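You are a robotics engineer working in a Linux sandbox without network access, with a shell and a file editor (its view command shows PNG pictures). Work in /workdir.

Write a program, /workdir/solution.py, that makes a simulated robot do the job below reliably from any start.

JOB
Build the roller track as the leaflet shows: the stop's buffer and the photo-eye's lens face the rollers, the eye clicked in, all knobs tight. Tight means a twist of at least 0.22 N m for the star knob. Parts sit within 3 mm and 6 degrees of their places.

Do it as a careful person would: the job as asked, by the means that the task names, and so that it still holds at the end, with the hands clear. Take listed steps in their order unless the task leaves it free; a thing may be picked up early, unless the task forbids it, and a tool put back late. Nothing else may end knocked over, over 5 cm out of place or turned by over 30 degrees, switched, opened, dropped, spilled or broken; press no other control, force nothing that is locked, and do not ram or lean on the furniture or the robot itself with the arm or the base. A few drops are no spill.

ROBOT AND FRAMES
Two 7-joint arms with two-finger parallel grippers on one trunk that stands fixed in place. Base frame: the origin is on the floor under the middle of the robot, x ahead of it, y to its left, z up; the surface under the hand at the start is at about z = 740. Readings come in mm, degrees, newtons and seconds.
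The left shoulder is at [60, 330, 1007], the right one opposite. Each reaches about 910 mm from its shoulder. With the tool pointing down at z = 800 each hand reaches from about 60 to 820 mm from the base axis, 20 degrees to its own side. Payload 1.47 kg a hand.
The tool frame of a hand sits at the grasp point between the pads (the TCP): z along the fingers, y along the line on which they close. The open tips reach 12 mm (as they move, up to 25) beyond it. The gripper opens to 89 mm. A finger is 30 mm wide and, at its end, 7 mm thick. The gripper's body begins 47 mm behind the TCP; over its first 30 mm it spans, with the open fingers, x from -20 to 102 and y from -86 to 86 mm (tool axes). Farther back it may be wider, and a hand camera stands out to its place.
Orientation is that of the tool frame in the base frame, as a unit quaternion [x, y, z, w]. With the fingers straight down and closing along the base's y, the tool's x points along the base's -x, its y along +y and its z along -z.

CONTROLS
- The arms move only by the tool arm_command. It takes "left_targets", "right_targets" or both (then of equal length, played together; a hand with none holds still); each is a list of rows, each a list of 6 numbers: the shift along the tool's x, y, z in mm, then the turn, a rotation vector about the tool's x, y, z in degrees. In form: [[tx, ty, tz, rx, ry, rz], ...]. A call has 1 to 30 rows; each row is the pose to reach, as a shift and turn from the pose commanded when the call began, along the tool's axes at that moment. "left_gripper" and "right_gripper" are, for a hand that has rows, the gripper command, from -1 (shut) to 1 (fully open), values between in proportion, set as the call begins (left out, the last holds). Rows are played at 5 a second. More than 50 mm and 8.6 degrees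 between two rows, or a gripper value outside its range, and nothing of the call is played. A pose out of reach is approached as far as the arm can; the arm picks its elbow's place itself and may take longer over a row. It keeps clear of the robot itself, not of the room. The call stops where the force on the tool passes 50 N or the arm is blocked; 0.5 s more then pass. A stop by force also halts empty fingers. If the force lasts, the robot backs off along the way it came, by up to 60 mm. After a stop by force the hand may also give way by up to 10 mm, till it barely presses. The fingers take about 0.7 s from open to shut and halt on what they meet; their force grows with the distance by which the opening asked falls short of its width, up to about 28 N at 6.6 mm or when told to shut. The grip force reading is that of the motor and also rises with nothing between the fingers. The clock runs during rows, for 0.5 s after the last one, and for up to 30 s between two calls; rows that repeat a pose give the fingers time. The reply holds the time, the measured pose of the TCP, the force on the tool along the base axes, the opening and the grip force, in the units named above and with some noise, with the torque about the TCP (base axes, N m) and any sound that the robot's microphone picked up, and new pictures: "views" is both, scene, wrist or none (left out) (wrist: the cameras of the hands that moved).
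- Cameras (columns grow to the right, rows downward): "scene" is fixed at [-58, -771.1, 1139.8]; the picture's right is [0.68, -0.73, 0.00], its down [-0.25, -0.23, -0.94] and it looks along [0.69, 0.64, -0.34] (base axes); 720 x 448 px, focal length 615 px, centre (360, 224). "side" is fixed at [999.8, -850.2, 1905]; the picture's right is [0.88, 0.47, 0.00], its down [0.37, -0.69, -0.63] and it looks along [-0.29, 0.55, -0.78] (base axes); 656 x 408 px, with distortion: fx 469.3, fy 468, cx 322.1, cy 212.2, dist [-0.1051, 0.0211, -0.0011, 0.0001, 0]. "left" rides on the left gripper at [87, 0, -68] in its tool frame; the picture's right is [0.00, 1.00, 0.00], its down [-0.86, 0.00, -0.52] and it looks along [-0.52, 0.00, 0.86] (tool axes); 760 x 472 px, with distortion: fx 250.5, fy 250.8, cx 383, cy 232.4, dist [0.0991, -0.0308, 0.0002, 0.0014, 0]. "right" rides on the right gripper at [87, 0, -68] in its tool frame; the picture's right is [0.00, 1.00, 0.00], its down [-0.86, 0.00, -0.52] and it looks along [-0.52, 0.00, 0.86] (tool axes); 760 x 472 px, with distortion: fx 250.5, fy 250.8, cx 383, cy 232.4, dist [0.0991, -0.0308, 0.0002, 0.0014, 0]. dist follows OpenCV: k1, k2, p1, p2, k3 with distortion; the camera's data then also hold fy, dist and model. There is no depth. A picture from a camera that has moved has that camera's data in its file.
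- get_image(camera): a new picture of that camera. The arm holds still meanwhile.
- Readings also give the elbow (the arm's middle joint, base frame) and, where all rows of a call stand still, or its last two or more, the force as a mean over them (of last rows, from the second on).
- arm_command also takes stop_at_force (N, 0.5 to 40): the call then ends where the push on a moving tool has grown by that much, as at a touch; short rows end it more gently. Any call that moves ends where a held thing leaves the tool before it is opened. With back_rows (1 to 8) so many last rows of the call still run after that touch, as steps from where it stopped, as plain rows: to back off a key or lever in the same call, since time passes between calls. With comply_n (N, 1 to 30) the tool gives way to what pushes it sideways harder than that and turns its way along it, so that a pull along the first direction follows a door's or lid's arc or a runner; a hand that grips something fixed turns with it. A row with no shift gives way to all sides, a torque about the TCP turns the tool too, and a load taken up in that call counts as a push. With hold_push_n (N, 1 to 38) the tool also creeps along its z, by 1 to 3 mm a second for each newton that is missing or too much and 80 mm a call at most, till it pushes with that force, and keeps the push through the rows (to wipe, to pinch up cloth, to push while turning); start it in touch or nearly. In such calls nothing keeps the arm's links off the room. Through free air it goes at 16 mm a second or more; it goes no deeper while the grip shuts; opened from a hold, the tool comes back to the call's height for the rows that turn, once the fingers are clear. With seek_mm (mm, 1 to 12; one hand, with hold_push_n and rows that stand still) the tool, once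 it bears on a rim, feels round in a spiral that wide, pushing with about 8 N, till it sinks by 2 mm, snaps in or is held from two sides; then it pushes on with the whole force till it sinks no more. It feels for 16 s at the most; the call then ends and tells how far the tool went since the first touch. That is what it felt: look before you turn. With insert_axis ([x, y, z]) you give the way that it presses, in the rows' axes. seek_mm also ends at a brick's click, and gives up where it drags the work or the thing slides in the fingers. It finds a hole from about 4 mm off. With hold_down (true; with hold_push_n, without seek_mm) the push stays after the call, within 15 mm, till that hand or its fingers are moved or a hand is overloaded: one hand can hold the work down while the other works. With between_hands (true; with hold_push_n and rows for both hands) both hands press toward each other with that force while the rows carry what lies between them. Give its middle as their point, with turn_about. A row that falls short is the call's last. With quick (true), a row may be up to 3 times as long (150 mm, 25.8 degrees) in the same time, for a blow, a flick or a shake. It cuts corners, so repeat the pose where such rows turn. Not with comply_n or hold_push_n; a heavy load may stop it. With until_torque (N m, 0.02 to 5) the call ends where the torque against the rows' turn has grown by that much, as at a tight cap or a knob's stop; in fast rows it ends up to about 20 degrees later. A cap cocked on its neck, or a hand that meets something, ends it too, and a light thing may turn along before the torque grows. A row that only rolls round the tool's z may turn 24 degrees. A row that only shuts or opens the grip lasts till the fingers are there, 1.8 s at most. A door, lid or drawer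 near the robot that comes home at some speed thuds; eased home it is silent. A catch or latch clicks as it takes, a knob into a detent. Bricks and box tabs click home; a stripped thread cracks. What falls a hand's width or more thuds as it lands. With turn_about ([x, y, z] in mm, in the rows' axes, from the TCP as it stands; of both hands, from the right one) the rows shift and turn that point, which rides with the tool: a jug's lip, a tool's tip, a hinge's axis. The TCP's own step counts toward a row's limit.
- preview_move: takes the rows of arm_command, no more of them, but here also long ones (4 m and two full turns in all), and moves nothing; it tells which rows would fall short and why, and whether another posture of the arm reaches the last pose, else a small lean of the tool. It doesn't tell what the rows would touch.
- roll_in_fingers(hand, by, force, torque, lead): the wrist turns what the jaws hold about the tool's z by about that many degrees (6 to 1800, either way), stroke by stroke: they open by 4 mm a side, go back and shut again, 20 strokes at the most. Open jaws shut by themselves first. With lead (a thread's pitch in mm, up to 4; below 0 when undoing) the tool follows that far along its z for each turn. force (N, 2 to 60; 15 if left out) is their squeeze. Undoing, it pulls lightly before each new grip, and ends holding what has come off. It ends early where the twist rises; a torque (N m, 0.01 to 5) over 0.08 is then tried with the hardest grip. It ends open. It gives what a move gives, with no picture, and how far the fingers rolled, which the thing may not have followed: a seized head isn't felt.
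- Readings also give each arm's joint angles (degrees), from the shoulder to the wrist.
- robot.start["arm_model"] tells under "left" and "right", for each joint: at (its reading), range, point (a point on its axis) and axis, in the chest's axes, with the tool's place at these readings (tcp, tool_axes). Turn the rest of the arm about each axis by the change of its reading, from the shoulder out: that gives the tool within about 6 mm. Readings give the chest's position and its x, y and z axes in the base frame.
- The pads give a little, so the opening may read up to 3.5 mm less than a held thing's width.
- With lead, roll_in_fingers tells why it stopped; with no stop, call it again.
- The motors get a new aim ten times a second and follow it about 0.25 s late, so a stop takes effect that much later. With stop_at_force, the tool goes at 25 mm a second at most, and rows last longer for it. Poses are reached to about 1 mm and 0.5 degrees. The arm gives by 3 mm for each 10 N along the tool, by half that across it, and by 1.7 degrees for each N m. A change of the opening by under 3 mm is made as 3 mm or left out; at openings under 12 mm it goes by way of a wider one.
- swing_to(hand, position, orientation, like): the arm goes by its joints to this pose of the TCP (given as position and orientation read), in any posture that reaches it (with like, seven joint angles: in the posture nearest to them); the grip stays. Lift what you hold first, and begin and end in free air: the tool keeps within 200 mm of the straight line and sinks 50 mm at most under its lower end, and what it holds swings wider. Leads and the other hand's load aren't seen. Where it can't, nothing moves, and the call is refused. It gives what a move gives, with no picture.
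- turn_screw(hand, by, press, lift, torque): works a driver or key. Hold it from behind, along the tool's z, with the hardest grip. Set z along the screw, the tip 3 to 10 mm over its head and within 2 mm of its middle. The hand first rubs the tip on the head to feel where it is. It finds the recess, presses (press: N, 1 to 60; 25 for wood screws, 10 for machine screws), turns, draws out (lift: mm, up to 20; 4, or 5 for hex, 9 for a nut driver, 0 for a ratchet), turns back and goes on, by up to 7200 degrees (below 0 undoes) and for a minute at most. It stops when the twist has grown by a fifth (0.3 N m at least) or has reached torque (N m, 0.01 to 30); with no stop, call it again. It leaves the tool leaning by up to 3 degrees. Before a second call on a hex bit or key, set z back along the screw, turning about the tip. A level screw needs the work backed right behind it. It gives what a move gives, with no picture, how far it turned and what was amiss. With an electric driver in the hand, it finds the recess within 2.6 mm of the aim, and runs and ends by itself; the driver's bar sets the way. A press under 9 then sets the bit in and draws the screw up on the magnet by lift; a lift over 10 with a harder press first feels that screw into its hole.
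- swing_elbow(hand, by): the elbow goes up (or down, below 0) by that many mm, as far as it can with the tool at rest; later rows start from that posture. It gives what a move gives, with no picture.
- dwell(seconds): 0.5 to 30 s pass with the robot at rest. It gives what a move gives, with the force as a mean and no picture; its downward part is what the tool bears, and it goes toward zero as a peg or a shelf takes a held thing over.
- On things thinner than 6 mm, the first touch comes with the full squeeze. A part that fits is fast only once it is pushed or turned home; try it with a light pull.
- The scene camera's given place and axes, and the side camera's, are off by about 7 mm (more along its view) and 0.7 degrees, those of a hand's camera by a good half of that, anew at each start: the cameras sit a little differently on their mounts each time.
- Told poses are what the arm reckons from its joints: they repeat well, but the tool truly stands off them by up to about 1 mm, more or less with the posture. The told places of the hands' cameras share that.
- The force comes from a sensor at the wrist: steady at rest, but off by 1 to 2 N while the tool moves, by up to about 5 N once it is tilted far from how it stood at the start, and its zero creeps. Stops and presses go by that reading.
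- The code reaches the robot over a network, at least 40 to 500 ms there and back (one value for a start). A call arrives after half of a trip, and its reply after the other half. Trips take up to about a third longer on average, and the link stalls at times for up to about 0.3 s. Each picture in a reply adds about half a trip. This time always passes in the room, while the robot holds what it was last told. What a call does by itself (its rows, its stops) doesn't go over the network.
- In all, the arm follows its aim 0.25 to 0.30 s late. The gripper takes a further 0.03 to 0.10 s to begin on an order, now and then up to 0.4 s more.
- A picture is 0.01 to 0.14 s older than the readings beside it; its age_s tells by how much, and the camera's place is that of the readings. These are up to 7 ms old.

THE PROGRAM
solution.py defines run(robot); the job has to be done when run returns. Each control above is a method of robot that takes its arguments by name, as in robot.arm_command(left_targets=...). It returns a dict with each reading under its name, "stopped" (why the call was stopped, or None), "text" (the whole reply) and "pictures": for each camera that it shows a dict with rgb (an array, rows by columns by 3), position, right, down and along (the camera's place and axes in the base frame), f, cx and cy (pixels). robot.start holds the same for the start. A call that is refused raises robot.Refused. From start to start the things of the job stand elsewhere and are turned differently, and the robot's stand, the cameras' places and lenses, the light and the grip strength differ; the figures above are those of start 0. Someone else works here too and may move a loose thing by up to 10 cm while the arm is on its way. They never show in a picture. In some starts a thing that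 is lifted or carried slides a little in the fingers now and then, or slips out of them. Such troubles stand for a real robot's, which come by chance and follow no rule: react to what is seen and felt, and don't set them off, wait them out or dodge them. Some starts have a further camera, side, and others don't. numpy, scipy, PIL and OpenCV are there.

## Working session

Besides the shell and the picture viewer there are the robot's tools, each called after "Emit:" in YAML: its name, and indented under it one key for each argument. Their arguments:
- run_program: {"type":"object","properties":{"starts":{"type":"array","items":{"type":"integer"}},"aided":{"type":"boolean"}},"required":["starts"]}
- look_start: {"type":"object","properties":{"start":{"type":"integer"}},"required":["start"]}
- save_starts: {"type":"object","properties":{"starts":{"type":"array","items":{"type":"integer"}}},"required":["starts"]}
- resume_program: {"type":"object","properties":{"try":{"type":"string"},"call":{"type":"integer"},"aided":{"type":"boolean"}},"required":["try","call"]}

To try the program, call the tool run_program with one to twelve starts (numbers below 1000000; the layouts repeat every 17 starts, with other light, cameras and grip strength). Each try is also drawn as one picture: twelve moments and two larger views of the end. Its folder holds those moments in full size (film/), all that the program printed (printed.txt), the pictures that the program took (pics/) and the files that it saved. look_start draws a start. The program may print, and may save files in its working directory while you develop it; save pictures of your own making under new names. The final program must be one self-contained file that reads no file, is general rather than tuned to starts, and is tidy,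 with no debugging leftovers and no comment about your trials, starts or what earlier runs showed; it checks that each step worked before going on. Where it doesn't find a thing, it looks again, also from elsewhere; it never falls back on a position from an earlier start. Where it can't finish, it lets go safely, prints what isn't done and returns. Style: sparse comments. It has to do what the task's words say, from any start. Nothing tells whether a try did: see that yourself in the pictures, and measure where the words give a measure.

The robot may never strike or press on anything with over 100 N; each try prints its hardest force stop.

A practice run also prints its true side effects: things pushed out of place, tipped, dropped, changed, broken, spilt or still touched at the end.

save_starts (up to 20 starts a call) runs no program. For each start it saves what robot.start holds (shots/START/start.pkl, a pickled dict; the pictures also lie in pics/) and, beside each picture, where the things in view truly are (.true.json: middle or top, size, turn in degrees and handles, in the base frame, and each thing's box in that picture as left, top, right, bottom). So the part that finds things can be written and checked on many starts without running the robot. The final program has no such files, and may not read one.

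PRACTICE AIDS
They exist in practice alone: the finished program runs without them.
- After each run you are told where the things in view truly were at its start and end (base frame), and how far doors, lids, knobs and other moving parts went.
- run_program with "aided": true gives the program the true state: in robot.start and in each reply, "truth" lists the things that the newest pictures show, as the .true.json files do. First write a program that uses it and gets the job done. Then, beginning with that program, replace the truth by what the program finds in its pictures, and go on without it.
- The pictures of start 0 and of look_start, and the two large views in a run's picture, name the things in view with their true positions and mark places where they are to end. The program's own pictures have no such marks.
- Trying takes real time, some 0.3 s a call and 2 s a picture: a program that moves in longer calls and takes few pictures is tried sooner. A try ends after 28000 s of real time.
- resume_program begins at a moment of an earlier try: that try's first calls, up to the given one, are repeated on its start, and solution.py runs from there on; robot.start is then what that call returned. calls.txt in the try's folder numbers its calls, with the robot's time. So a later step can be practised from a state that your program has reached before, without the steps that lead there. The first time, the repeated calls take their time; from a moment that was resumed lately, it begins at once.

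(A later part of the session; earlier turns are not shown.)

View /workdir/v/a.png

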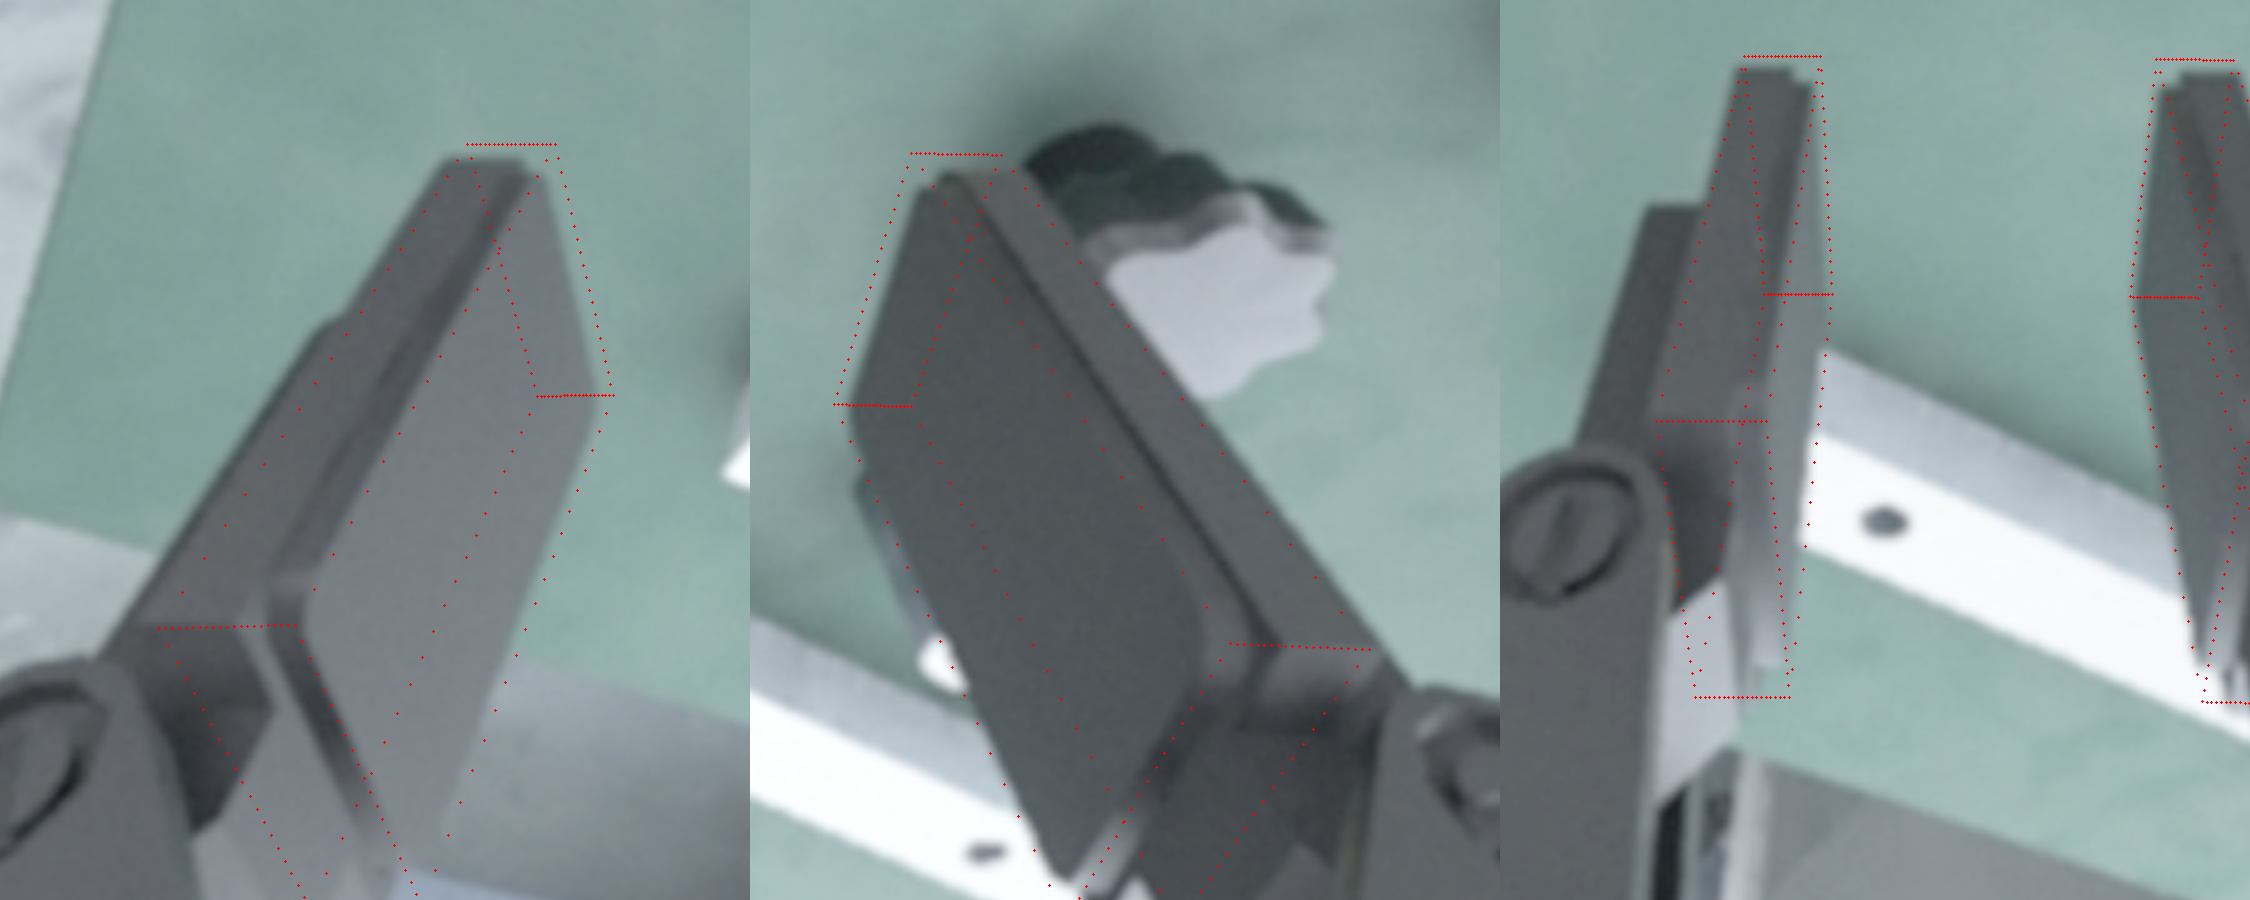

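```bash
cd /workdir/dev; python3 - <<'E'
import pickle,numpy as np,cv2
from scipy.spatial.transform import Rotation as Rot
np.set_printoptions(precision=3,suppress=True,linewidth=200)
for i in range(17):
    s=pickle.load(open(f'../shots/{i}/start.pkl','rb'))
    o=[]
    for h in('left','right'):
        p=s['pictures'][h]; R=Rot.from_quat(s[h+'_orientation']).as_matrix()
        im=p['rgb'].astype(float)+1; a=np.log(im[...,1]/im[...,0]); b=np.log(im[...,1]/im[...,2]); m=(a>.15)&(b>-.08)&(b<.35)
        o.append(f"{h[0]} {np.round(R.T@(p['position']-s[h+'_position']),1)} {np.round(R.T@p['along'],3)[0]} f{p['f']} {p['cx']},{p['cy']} k{p['dist'][0]} tab {np.median(im[m],0)} j{np.round(s[h+'_joint angles'])[[0,2,6]]}")
    print(i,' | '.join(o))
ims=[]
for st,k in((18,0),(19,1),(20,2),(21,3),(24,4),(30,5)):
    ims.append(pickle.load(open(f'../runs/005_start{st}/shots.pkl','rb'))[k]['rgb'][::-1,::-1,::-1])
cv2.imwrite('../v/a.png',np.vstack([np.hstack(ims[j:j+2]) for j in range(0,6,2)]))
E
```

```text
0 l [ 87.3   0.9 -67.9] -0.519 f250.5 383.0,232.4 k0.0991 tab [115. 152. 143.] j[  39.  -14. -154.] | r [ 86.6  -0.4 -67.1] -0.519 f250.5 383.0,232.4 k0.0991 tab [ 96. 130. 126.] j[  79.  -47. -138.]
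1 l [ 85.2  -0.1 -68. ] -0.517 f250.5 383.0,232.4 k0.0991 tab [ 96. 134. 130.] j[  61.  -21. -139.] | r [ 86.9   0.1 -67. ] -0.516 f250.5 383.0,232.4 k0.0991 tab [103. 136. 128.] j[  70.  -56. -155.]
2 l [ 86.3  -0.8 -68.2] -0.517 f250.5 383.0,232.4 k0.0991 tab [109. 143. 136.] j[  24.   14. -142.] | r [ 86.8   0.5 -66.9] -0.518 f250.5 383.0,232.4 k0.0991 tab [102. 139. 133.] j[-59.  34. 150.]
3 l [ 87.1   1.1 -68.2] -0.518 f250.5 383.0,232.4 k0.0991 tab [ 75. 100.  94.] j[  34.    5. -142.] | r [ 86.5  -0.5 -67.2] -0.518 f250.5 383.0,232.4 k0.0991 tab [113. 145. 134.] j[  75.  -43. -139.]
4 l [ 86.8  -1.3 -68.4] -0.517 f250.5 383.0,232.4 k0.0991 tab [109. 148. 143.] j[  68.  -45. -152.] | r [ 86.5   0.6 -67. ] -0.516 f250.5 383.0,232.4 k0.0991 tab [ 93. 127. 126.] j[  51.  -14. -141.]
5 l [ 86.5  -1.1 -68.2] -0.515 f250.5 383.0,232.4 k0.0991 tab [119. 160. 152.] j[  40.  -14. -153.] | r [ 86.7   0.3 -67.1] -0.517 f250.5 383.0,232.4 k0.0991 tab [ 91. 123. 118.] j[  75.  -41. -139.]
6 l [ 86.5  -0.8 -68.2] -0.517 f250.5 383.0,232.4 k0.0991 tab [106. 146. 144.] j[  61.  -30. -148.] | r [ 86.7   0.5 -67.6] -0.519 f250.5 383.0,232.4 k0.0991 tab [119. 162. 158.] j[  93.  -60. -134.]
7 l [ 87.4   0.7 -68.3] -0.517 f250.5 383.0,232.4 k0.0991 tab [114. 157. 154.] j[  51.  -13. -141.] | r [ 86.2  -0.4 -67.2] -0.516 f250.5 383.0,232.4 k0.0991 tab [105. 135. 124.] j[  63.  -48. -158.]
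8 l [ 85.3   0.1 -68.4] -0.517 f250.5 383.0,232.4 k0.0991 tab [112. 149. 137.] j[  42.   -4. -142.] | r [ 87.1   0.1 -66.9] -0.517 f250.5 383.0,232.4 k0.0991 tab [113. 155. 141.] j[  76.  -43. -139.]
9 l [ 85.8   0.7 -68.3] -0.517 f250.5 383.0,232.4 k0.0991 tab [ 89. 122. 115.] j[  39.  -15. -154.] | r [ 86.6   0.1 -67. ] -0.517 f250.5 383.0,232.4 k0.0991 tab [ 92. 124. 117.] j[  77.  -41. -140.]
10 l [ 85.2  -0.2 -68.4] -0.517 f250.5 383.0,232.4 k0.0991 tab [113. 152. 147.] j[  33.    9. -139.] | r [ 87.    0.4 -66.8] -0.517 f250.5 383.0,232.4 k0.0991 tab [109. 151. 150.] j[  67.  -35. -142.]
11 l [ 85.6   1.1 -68.4] -0.517 f250.5 383.0,232.4 k0.0991 tab [100. 139. 139.] j[  40.   -2. -142.] | r [ 86.9  -0.1 -67.2] -0.517 f250.5 383.0,232.4 k0.0991 tab [ 94. 133. 135.] j[-83.  66. 154.]
12 l [ 87.3   1.2 -68.4] -0.517 f250.5 383.0,232.4 k0.0991 tab [ 99. 132. 123.] j[  37.  -15. -156.] | r [ 86.4  -0.1 -67.1] -0.517 f250.5 383.0,232.4 k0.0991 tab [ 82. 112. 108.] j[  62.  -22. -138.]
13 l [ 85.5  -0.3 -68.4] -0.517 f250.5 383.0,232.4 k0.0991 tab [ 89. 132. 137.] j[  38.  -16. -155.] | r [ 86.7  -0.1 -67. ] -0.518 f250.5 383.0,232.4 k0.0991 tab [117. 162. 163.] j[  82.  -49. -140.]
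14 l [ 86.1  -0.8 -68. ] -0.518 f250.5 383.0,232.4 k0.0991 tab [113. 149. 145.] j[  38.  -15. -155.] | r [ 86.5   0.2 -67.2] -0.517 f250.5 383.0,232.4 k0.0991 tab [116. 154. 152.] j[-53.   8. 135.]
15 l [ 85.7   0.6 -68.1] -0.517 f250.5 383.0,232.4 k0.0991 tab [100. 134. 128.] j[  47.  -18. -150.] | r [ 86.7  -0.1 -67. ] -0.517 f250.5 383.0,232.4 k0.0991 tab [ 98. 132. 129.] j[  78.  -45. -139.]
16 l [ 86.4   1.2 -68.1] -0.516 f250.5 383.0,232.4 k0.0991 tab [ 84. 116. 116.] j[  37.    2. -140.] | r [ 86.7  -0.1 -67.2] -0.518 f250.5 383.0,232.4 k0.0991 tab [ 92. 129. 128.] j[  67.  -56. -161.]
```

View /workdir/v/a.png

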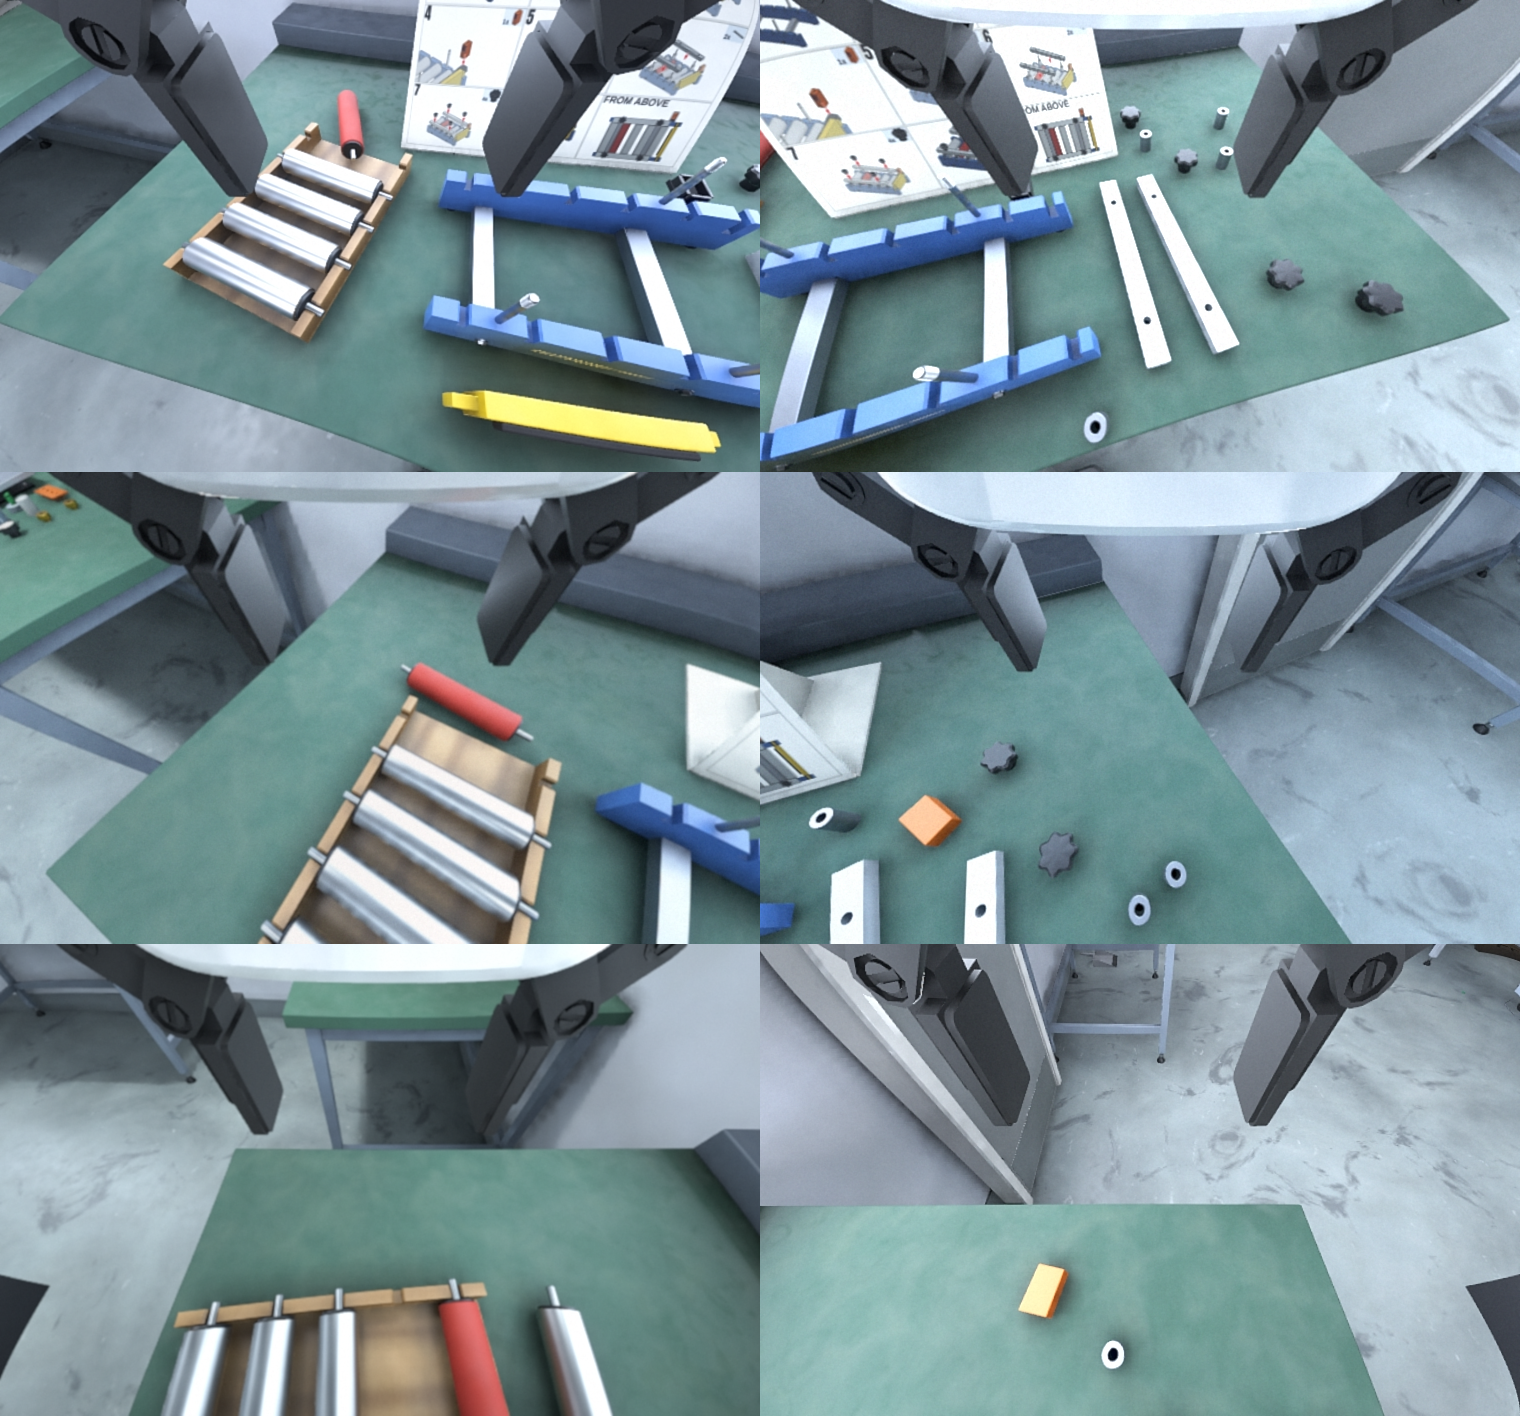

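```bash
cd /workdir; ls; ls dev; wc -l dev/*.py; cat dev/xlib.py; cat dev/geo.py
```

```text
dev
pics
runs
shots
solution.py
start0
v
D1.pkl
D2.pkl
cal1.py
cal2.py
calib.py
e1.py
e2.py
e3.py
e4.py
geo.py
mont.py
xlib.py
   36 dev/cal1.py
   67 dev/cal2.py
  106 dev/calib.py
   21 dev/e1.py
   37 dev/e2.py
   35 dev/e3.py
   27 dev/e4.py
   22 dev/geo.py
   11 dev/mont.py
   40 dev/xlib.py
  402 total
import numpy as np, cv2, pickle, time
from scipy.spatial.transform import Rotation as Rot
DOWN=np.diag([-1.,1.,-1.])
np.set_printoptions(precision=2,suppress=True,linewidth=200)
def rot(axis,deg):
    a=np.asarray(axis,float); return Rot.from_rotvec(a/np.linalg.norm(a)*np.radians(deg)).as_matrix()
def rz(d): return rot([0,0,1],d)
def ry(d): return rot([0,1,0],d)
def rx(d): return rot([1,0,0],d)
class X:
    def __init__(s,robot):
        s.r=robot; s.last=robot.start; s.shots=[]; s.cmd={h:s.pose(h) for h in('left','right')}
    def pose(s,h):
        return np.array(s.last[h+'_position'],float),Rot.from_quat(s.last[h+'_orientation']).as_matrix()
    def rep(s,h,tag=''):
        p1,R1=s.pose(h); p,R=s.cmd[h]; L=s.last
        ex={k:v for k,v in L.items() if not k.startswith(('left','right','chest')) and k not in('text','pictures','truth','time','stopped')}
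        print(tag,h[0],p,'err',p1-p,np.degrees(Rot.from_matrix(R1@R.T).as_rotvec()),'F',L[h+'_force'],'T',L[h+'_wrist_torque'],'w',L[h+'_gripper_width'],L[h+'_grip_force'],'t',L['time'],L['stopped'] or '',ex or '')
    def sync(s,h):
        p,R=s.pose(h); f=R.T@np.array(s.last[h+'_force']); s.cmd[h]=(p-R@(f*[.15,.15,.3]),R)
    def go(s,h,p,R=None,grip=None,step=45,ang=8,hold=1,**kw):
        p0,R0=s.cmd[h]; R=R0 if R is None else R; p=np.asarray(p,float)
        d=R0.T@(p-p0); w=np.degrees(Rot.from_matrix(R0.T@R).as_rotvec())
        n=int(max(1,np.ceil(np.linalg.norm(d)/step),np.ceil(np.linalg.norm(w)/ang)))
        rows=[list(np.r_[d,w]*min(i+1,n)/n) for i in range(n+hold)][:30]
        a={h+'_targets':rows}
        if grip is not None: a[h+'_gripper']=float(np.clip(grip/44.35-1,-1,1))
        s.last=s.r.arm_command(**a,**kw)
        s.cmd[h]=(p,R); s.rep(h,'go')
        if s.last['stopped']:
            p1=s.pose(h)[0]; e=(p-p0)/max(np.linalg.norm(p-p0),1e-6); s.cmd[h]=(p0+e*((p1-p0)@e),R)
        elif 'hold_push_n' in kw or np.linalg.norm(s.pose(h)[0]-p)>8: s.sync(h)
        return s.last
    def by(s,h,d,**kw): return s.go(h,s.cmd[h][0]+d,**kw)
    def shot(s,cam):
        r=s.r.get_image(camera=cam)
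        s.shots.append(dict(r['pictures'][cam],cam=cam,truth=r.get('truth'),w=s.last.get(cam+'_gripper_width'),tool=s.pose(cam) if cam in s.cmd else None))
        pickle.dump(s.shots,open('shots.pkl','wb'))
        print('shot',len(s.shots)-1,cam)
        return r['pictures'][cam]
import numpy as np, cv2, pickle
from scipy.spatial.transform import Rotation as Rot
class Cam:
    def __init__(s,p,corr=np.zeros(6)):
        s.rgb=p['rgb']; R=np.array([p['right'],p['down'],p['along']],float)
        s.R=Rot.from_rotvec(np.radians(corr[3:])).as_matrix()@R; s.p=np.array(p['position'],float)+R.T@corr[:3]
        s.K=np.array([[p['f'],0,p['cx']],[0,p.get('fy',p['f']),p['cy']],[0,0,1]]); s.d=np.array(p.get('dist',np.zeros(5)),float)
    def proj(s,P):
        q=(np.asarray(P,float)-s.p)@s.R.T; z=np.maximum(q[...,2],1e-3); x=q[...,0]/z; y=q[...,1]/z
        r2=np.minimum(x*x+y*y,3.5); k1,k2,p1,p2,k3=s.d; g=1+r2*(k1+r2*(k2+r2*k3))
        return np.stack([s.K[0,0]*(x*g+2*p1*x*y+p2*(r2+2*x*x))+s.K[0,2], s.K[1,1]*(y*g+p1*(r2+2*y*y)+2*p2*x*y)+s.K[1,2]],-1)
    def ortho(s,o,a,b,ra,rb,res):
        A,B=np.meshgrid(np.arange(*ra,res),np.arange(rb[1],rb[0],-res))
        uv=s.proj(np.array(o)+A[...,None]*np.array(a)+B[...,None]*np.array(b)).astype(np.float32)
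        im=cv2.remap(s.rgb,uv[...,0],uv[...,1],cv2.INTER_CUBIC)[...,::-1].copy()
        for x in range(int(np.ceil(ra[0]/10)*10),int(ra[1]),10):
            c=int(round((x-ra[0])/res)); im[::4,c]=(0,255,255) if x%50==0 else (0,150,150)
            if x%50==0: cv2.putText(im,str(x),(c+2,12),0,.45,(0,0,255),1)
        for y in range(int(np.ceil(rb[0]/10)*10)+10,int(rb[1]),10):
            c=int(round((rb[1]-y)/res)); im[c,::4]=(0,255,255) if y%50==0 else (0,150,150)
            if y%50==0: cv2.putText(im,str(y),(2,c-2),0,.45,(0,0,255),1)
        return im
```

```bash
cd /workdir; cat dev/calib.py; cat dev/cal2.py; cat dev/e4.py; cat dev/mont.py
```

```text
import numpy as np, cv2, pickle
from scipy.spatial.transform import Rotation as Rot
from scipy.optimize import least_squares
from geo import Cam
def rz(d): return Rot.from_euler('z',d,degrees=True).as_matrix()
def boxlines(lo,hi):
    L=[]
    for ax in range(3):
        a,b=[i for i in range(3) if i!=ax]
        for p in (lo[a],hi[a]):
            for q in (lo[b],hi[b]):
                s=np.zeros(3); s[a]=p; s[b]=q; e=s.copy(); s[ax]=lo[ax]; e[ax]=hi[ax]; L.append((s,e))
    return L
class Sh:
    def __init__(s): s.boxes=[];s.tubes=[];s.lines=[];s.rings=[]
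    def box(s,lo,hi,edges=True):
        lo,hi=np.minimum(lo,hi).astype(float),np.maximum(lo,hi).astype(float); s.boxes.append((lo,hi))
        if edges: s.lines+=boxlines(lo,hi)
    def line(s,a,b): s.lines.append((np.array(a,float),np.array(b,float)))
    def tube(s,c,ax,r,lo,hi,rings=(1,1)):
        s.tubes.append((np.array(c,float),ax,r,lo,hi))
        for k,z in zip(rings,(lo,hi)):
            if k: s.ring(np.array(c,float)+np.eye(3)[ax]*z,ax,r)
    def ring(s,c,ax,r): s.rings.append((np.array(c,float),ax,r))
    def pts(s,eye,cnt=None):
        P=[];T=[];L=list(s.lines); I=np.eye(3)
        for c,ax,r,lo,hi in s.tubes:
            d=eye-c; d[ax]=0; D=np.linalg.norm(d); d/=D; k=min(r/D,1); w=np.cross(I[ax],d)
            for sg in(-1,1):
                q=c+r*(k*d+sg*np.sqrt(1-k*k)*w); L.append((q+I[ax]*lo,q+I[ax]*hi))
        if cnt is None: cnt=[max(1,int(np.linalg.norm(b-a)/3)) for a,b in L]+[max(10,int(r*2.5)) for c,ax,r in s.rings]
        for (a,b),n in zip(L,cnt):
            f=((np.arange(n)+1)/(n+1))[:,None]; P.append(a+(b-a)*f); T.append(np.tile((b-a)/np.linalg.norm(b-a),(n,1)))
        for (c,ax,r),n in zip(s.rings,cnt[len(L):]):
            t=np.arange(n)[:,None]*2*np.pi/n; a,b=I[(ax+1)%3],I[(ax+2)%3]
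            P.append(c+r*(np.cos(t)*a+np.sin(t)*b)); T.append(-np.sin(t)*a+np.cos(t)*b)
        return np.vstack(P),np.vstack(T),cnt
    def hides(s,P,eye,m=.3):
        D=eye-P; D=np.where(abs(D)<1e-9,1e-9,D); h=np.zeros(len(P),bool)
        for lo,hi in s.boxes:
            a=(lo+m-P)/D;b=(hi-m-P)/D; h|=np.maximum(np.minimum(a,b).max(1),0)<np.maximum(a,b).min(1)
        for c,ax,r,lo,hi in s.tubes:
            o=[i for i in range(3) if i!=ax]; q=(P-c); A=(D[:,o]**2).sum(1);B=(q[:,o]*D[:,o]).sum(1);C=(q[:,o]**2).sum(1)-(r-m)**2
            dd=B*B-A*C; sq=np.sqrt(np.maximum(dd,0)); a=(lo+m-q[:,ax])/D[:,ax]; b=(hi-m-q[:,ax])/D[:,ax]
            h|=(dd>0)&(np.maximum(np.maximum((-B-sq)/A,np.minimum(a,b)),0)<np.minimum((-B+sq)/A,np.maximum(a,b)))
        return h
def handmask(rgb,w):
    m=np.zeros(rgb.shape[:2],np.uint8); m[425:]=1
    if w>80:
        for sg in (0,1):
            p=np.array([[268,268],[300,270],[305,330],[275,430],[200,472],[20,472],[125,400],[155,365],[215,315]])
            if sg: p=np.c_[782-p[:,0],p[:,1]+3]
            cv2.fillPoly(m,[p],1)
    else: cv2.fillPoly(m,[np.array([[390-w*1.5-30,245],[390+w*1.5+30,245],[460+w*1.5,380],[720,472],[60,472],[320-w*1.5,380]],int)],1)
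    return m>0
def search(img,uv,n,W):
    s=np.arange(-W-1,W+1.01,.5); t=np.c_[-n[:,1],n[:,0]]; pr=0
    for k in(-1,0,1):
        g=(uv[:,None]+s[None,:,None]*n[:,None]+k*t[:,None]).astype(np.float32)
        pr=pr+cv2.remap(img,g[...,0],g[...,1],cv2.INTER_CUBIC,borderMode=cv2.BORDER_REPLICATE)/3
    g=np.linalg.norm(pr[:,2:]-pr[:,:-2],axis=2); s=s[1:-1]
    pk=(g[:,1:-1]>=g[:,2:])&(g[:,1:-1]>=g[:,:-2])
    sc=np.sqrt(g[:,1:-1])*pk*np.exp(-.5*(s[1:-1]/(W*.6))**2); k=sc.argmax(1)+1; i=np.arange(len(k))
    a,b,c=g[i,k-1],g[i,k],g[i,k+1]
    return s[k]+.25*(a-c)/np.minimum(a-2*b+c,-1e-6),b*(sc.max(1)>0)
def bundle(D,free,obs,Ws=(8,5,3,2,2),prior=None,verbose=True,gmin=5):
    """obs: list of (shot, camfn(D)->Cam, objfn(D)->(shape,R,t), usemask)"""
    for W in Ws:
        M=[]
        for sh,cf,of,um in obs:
            cam=cf(D); S,R,t=of(D); eye=R.T@(cam.p-t); P,T,cnt=S.pts(eye)
            Pw=P@R.T+t; uv=cam.proj(Pw); d=cam.proj(Pw+T@R.T*.5)-uv; ln=np.linalg.norm(d,axis=1); n=np.c_[-d[:,1],d[:,0]]/np.maximum(ln,1e-9)[:,None]
            H,Wd=sh['rgb'].shape[:2]; q=(Pw-cam.p)@cam.R.T
            ok=~S.hides(P,eye)&(uv[:,0]>8)&(uv[:,0]<Wd-8)&(uv[:,1]>8)&(uv[:,1]<H-8)&(ln>.15)&(q[:,2]>.5*np.linalg.norm(q,axis=1))
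            if um:
                hm=handmask(sh['rgb'],sh.get('w',88.7)); ok[ok]&=~hm[uv[ok,1].astype(int),uv[ok,0].astype(int)]
            if ok.sum()<3: M.append(None); continue
            s,g=search(sh['rgb'].astype(np.float32),uv[ok],n[ok],W)
            M.append((cnt,ok,uv[ok]+n[ok]*s[:,None],n[ok],np.clip((g-gmin)/10,0,1)))
        x0=np.array([D[k] for k in free],float)
        def res(x):
            E=dict(D); E.update(zip(free,x)); r=[]; cache={}
            for (sh,cf,of,um),m in zip(obs,M):
                if m is None: continue
                if of not in cache: cache[of]=of(E)
                cam=cf(E); S,R,t=cache[of]; P,T,_=S.pts(R.T@(cam.p-t),m[0])
                r.append(((cam.proj(P[m[1]]@R.T+t)-m[2])*m[3]).sum(1)*m[4])
            r.append((x-x0)*.05)
            if prior: r.append(prior(E))
            return np.concatenate(r)
        x=x0.copy(); r=res(x)
        J=np.array([(res(x+np.eye(len(x))[i]*.01)-r)/.01 for i in range(len(x))]).T
        dx=np.zeros(len(x))
        for it in range(8):
            w=1/(1+((r+J@dx)/(W*.25))**2); dx=-np.linalg.solve(J.T@(J*w[:,None]),J.T@(w*r))
        D.update(zip(free,x+dx))
        if verbose: print(W,len(r),'med',np.median(abs((r+J@dx)[r!=0])).round(3))
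    return D
def draw(D,obs,sh,z=2):
    im=cv2.resize(sh['rgb'][...,::-1],None,fx=z,fy=z,interpolation=cv2.INTER_CUBIC)
    for s2,cf,of,um in obs:
        if s2 is not sh: continue
        cam=cf(D); S,R,t=of(D); eye=R.T@(cam.p-t); P,T,cnt=S.pts(eye); P,T,cnt=S.pts(eye,[c*2 for c in cnt]); P=P[~S.hides(P,eye)]
        for u,v in (cam.proj(P@R.T+t)+.5)*z-.5:
            if 0<=u<im.shape[1]-1 and 0<=v<im.shape[0]-1: im[int(round(v)):int(round(v))+(2 if z>2 else 1),int(round(u)):int(round(u))+(2 if z>2 else 1)]=(0,0,255)
    return im
from calib import *
import sys
A=pickle.load(open('../runs/002_start0/shots.pkl','rb')); B=pickle.load(open('../runs/003_start0/shots.pkl','rb'))
B[13]['w']=0
shots=A[3:13]+B[6:14]+[B[0]]
D=dict(fx=539.66,fy=75.8,fa=-90.77,fz=741.,L=170.,vi=80.,vo=100.,H=60.,z0=4.,sw=4.4,sd=12.,u0=-139.5,pitch=60.,su=152.,ssw=5.4,ssd=23.,st0=-110.,st1=70.,sv=90.,sr=3.6,sh=124.,sr2=4.,th=110.,
  cz0=8.,cz1=28.,cw=12.,c0=-110.,c1=70.,ch=1.8,chz=1.8,c0_=-4.54,c1_=5.06,c2_=1.04,c3_=.07,c4_=-.11,c5_=.4,du=0.,dv=0.,
  ku=120.,kv=127.,kz=62.,kiu=10.5,kiv=15.5,kt=3.,kf=52.,
  r1x=617.,r1y=-232.,r1a=180.,r2x=570.,r2y=-495.,r2a=-3.,rl=135.,rw=13.,rh=18.,h0=-90.,h1=90.,hr=5.,g0=-90.,g1=90.,tz=741.,
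  sR=10.,sri=5.,sH=32.,
  ex=689.,ey=-164.,ea=-47.,el=23.,ew=15.,eh=20.,
  px=338.,py=-146.,pa=178.,pt=9.,pl=78.,ph=66.,tt=5.,tl=100.,t0=22.,t1=56.,bt=15.,bl=70.,b0=44.,b1=60.,
  kR=19.,kH=30.,kh=18.,kr=10.)
SP=[(508,-150),(396,-112),(589,-436),(655,-326)]
for i,p in enumerate(SP): D[f's{i}x'],D[f's{i}y']=map(float,p)
def cf(sh):
    def f(D):
        c=Cam(sh,np.array([D[f'c{i}_'] for i in range(6)])); c.K[0,2]+=D['du']; c.K[1,2]+=D['dv']; return c
    return f
def frame(D):
    S=Sh(); L,H,c,cz=D['L'],D['H'],D['ch'],D['chz']
    sl=[(D['u0']+D['pitch']*i,D['sw'],D['sd']) for i in range(5)]+[(D['su'],D['ssw'],D['ssd'])]
    for sg in(-1,1):
        a,b=sg*D['vi'],sg*D['vo']
        e=-L; prof=[(-L,D['z0']),(-L,H)]; e2=-L
        S.box((-L,a,D['z0']),(L,b,H-D['ssd']),False); S.box((-L,a,D['z0']),(sl[5][0]-sl[5][1],b,H-D['sd']),False)
        for u,w,d in sl:
            S.box((e,a,D['z0']),(u-w,b,H-cz),False);S.box((e2,a,D['z0']),(u-w-c,b,H),False); e=u+w; e2=e+c
            prof+=[(u-w-c,H),(u-w,H-cz),(u-w,H-d),(u+w,H-d),(u+w,H-cz),(u+w+c,H)]
        S.box((e,a,D['z0']),(L,b,H-cz),False);S.box((e2,a,D['z0']),(L,b,H),False); prof+=[(L,H),(L,D['z0'])]
        for p,q in zip(prof,prof[1:]+prof[:1]):
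            S.line((p[0],a,p[1]),(p[0],b,p[1]))
            for v in(a,b): S.line((p[0],v,p[1]),(q[0],v,q[1]))
        for u in (D['st0'],D['st1']): 
            S.tube((u,sg*D['sv'],0),2,D['sr'],H,D['th'],(1,0)); S.tube((u,sg*D['sv'],0),2,D['sr2'],D['th'],D['sh']-.6,(1,0)); S.ring((u,sg*D['sv'],D['sh']),2,D['sr2']-.6)
    for u in (D['c0'],D['c1']): S.box((u-D['cw'],-D['vi'],D['cz0']),(u+D['cw'],D['vi'],D['cz1']))
    u,v,a,b,t=D['ku'],D['kv'],D['kiu'],D['kiv'],D['kt']
    for sg in(-1,1):
        S.box((u+sg*a,v-b,D['kf']),(u+sg*(a+t),v+b,D['kz'])); S.box((u-a,v+sg*b,D['kf']),(u+a,v+sg*(b+t),D['kz']))
    return S,rz(D['fa']),np.array([D['fx'],D['fy'],D['fz']])
def rail(k,h0,h1):
    def f(D):
        S=Sh(); S.box((-D['rl'],-D['rw'],0),(D['rl'],D['rw'],D['rh']))
        for h in(h0,h1): S.ring((D[h],0,D['rh']),2,D['hr'])
        return S,rz(D[k+'a']),np.array([D[k+'x'],D[k+'y'],D['tz']])
    return f
def spacer(i):
    def f(D):
        S=Sh(); S.tube((0,0,0),2,D['sR'],0,D['sH']); S.ring((0,0,D['sH']),2,D['sri'])
        return S,np.eye(3),np.array([D[f's{i}x'],D[f's{i}y'],D['tz']])
    return f
def eye(D):
    S=Sh(); S.box((-D['ew'],-D['el'],0),(D['ew'],D['el'],D['eh'])); return S,rz(D['ea']),np.array([D['ex'],D['ey'],D['tz']])
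def stop(D):
    S=Sh(); S.box((-D['pt'],-D['pl'],0),(D['pt'],D['pl'],D['ph']))
    for sg in(-1,1): S.box((-D['tt'],sg*D['pl'],D['t0']),(D['tt'],sg*D['tl'],D['t1']))
    S.box((-D['bt'],-D['bl'],D['b0']),(-D['pt'],D['bl'],D['b1']))
    return S,rz(D['pa']),np.array([D['px'],D['py'],D['tz']])
fs=[frame,rail('r1','h0','h1'),rail('r2','g0','g1'),eye,stop]+[spacer(i) for i in range(4)]
obs=[(s,cf(s),f,1) for s in shots for f in fs]
def crop(D,sh,x0,y0,w,h,z):
    im=draw(D,obs,sh,z)[::-1,::-1]; return im[y0*z:(y0+h)*z,x0*z:(x0+w)*z]
if __name__=='__main__':
    bundle(D,[k for k in D if k not in('du','dv','kR','kH','kh','kr','sH','fz')],obs,(8,6,4,3,2,2))
    print({k:round(float(v),2) for k,v in D.items()})
    pickle.dump(D,open('D2.pkl','wb'))
    cv2.imwrite('../v/a.png',np.vstack([crop(D,B[12],220,200,370,130,4),np.hstack([crop(D,B[8],300,60,120,240,4),crop(D,B[7],240,120,250,240,4)])]))
def run(robot):
    x=X(robot)
    fr=[t for t in robot.start['truth'] if t['name']=='track frame'][0]
    cx,cy=fr['centre'][0]-23,fr['centre'][1]
    yaw={'left':0,'right':0}
    def both(**g):
        a={};n=1
        for h,(p,y) in g.items():
            n=max(n,int(np.linalg.norm(p-x.cmd[h][0])/45)+1,int(abs(y-yaw[h])/8)+1)
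        for h,(p,y) in g.items():
            p0,R0=x.cmd[h]; d=R0.T@(p-p0)
            a[h+'_targets']=[list(np.r_[d,0,0,-(y-yaw[h])]*min(i+1,n)/n) for i in range(n+1)]
            x.cmd[h]=(np.array(p,float),rz(y)@DOWN); yaw[h]=y
        x.last=robot.arm_command(**a)
        for h in g: x.rep(h); print(x.last[h+'_joint angles'])
    def look(**g):
        both(**g)
        for h in g: x.shot(h)
    look(left=([430,280,985],15),right=([430,-280,985],-15))
    look(left=([660,400,985],30),right=([660,-380,985],-25))
    look(left=([590,480,985],90),right=([590,-480,985],-90))
    for h,s in(('right',-1),('left',1)):
        look(**{h:([min(cx,600),cy+s*130,950],s*90)})
        look(**{h:([min(cx-30,590),cy+s*60,950],s*180)})
        look(**{h:([cx-60,cy+s*60,950],0)})
        both(**{h:([430,s*420,985],s*40)})
    pickle.dump(robot.start,open('start.pkl','wb'))
import pickle,cv2,numpy as np,sys
s=pickle.load(open(sys.argv[1],'rb'))
idx=[int(a) for a in sys.argv[2].split(',')]
ims=[]
for i in idx:
    im=np.ascontiguousarray(s[i]['rgb'][::-1,::-1,::-1]); cv2.putText(im,str(i),(5,25),0,.8,(0,0,255),2); ims.append(im)
if len(ims)==1: out=cv2.resize(ims[0],None,fx=2,fy=2,interpolation=cv2.INTER_CUBIC)
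else:
    if len(ims)%2: ims.append(np.zeros_like(ims[0]))
    out=np.vstack([np.hstack(ims[j:j+2]) for j in range(0,len(ims),2)])
cv2.imwrite(sys.argv[3],out)
```

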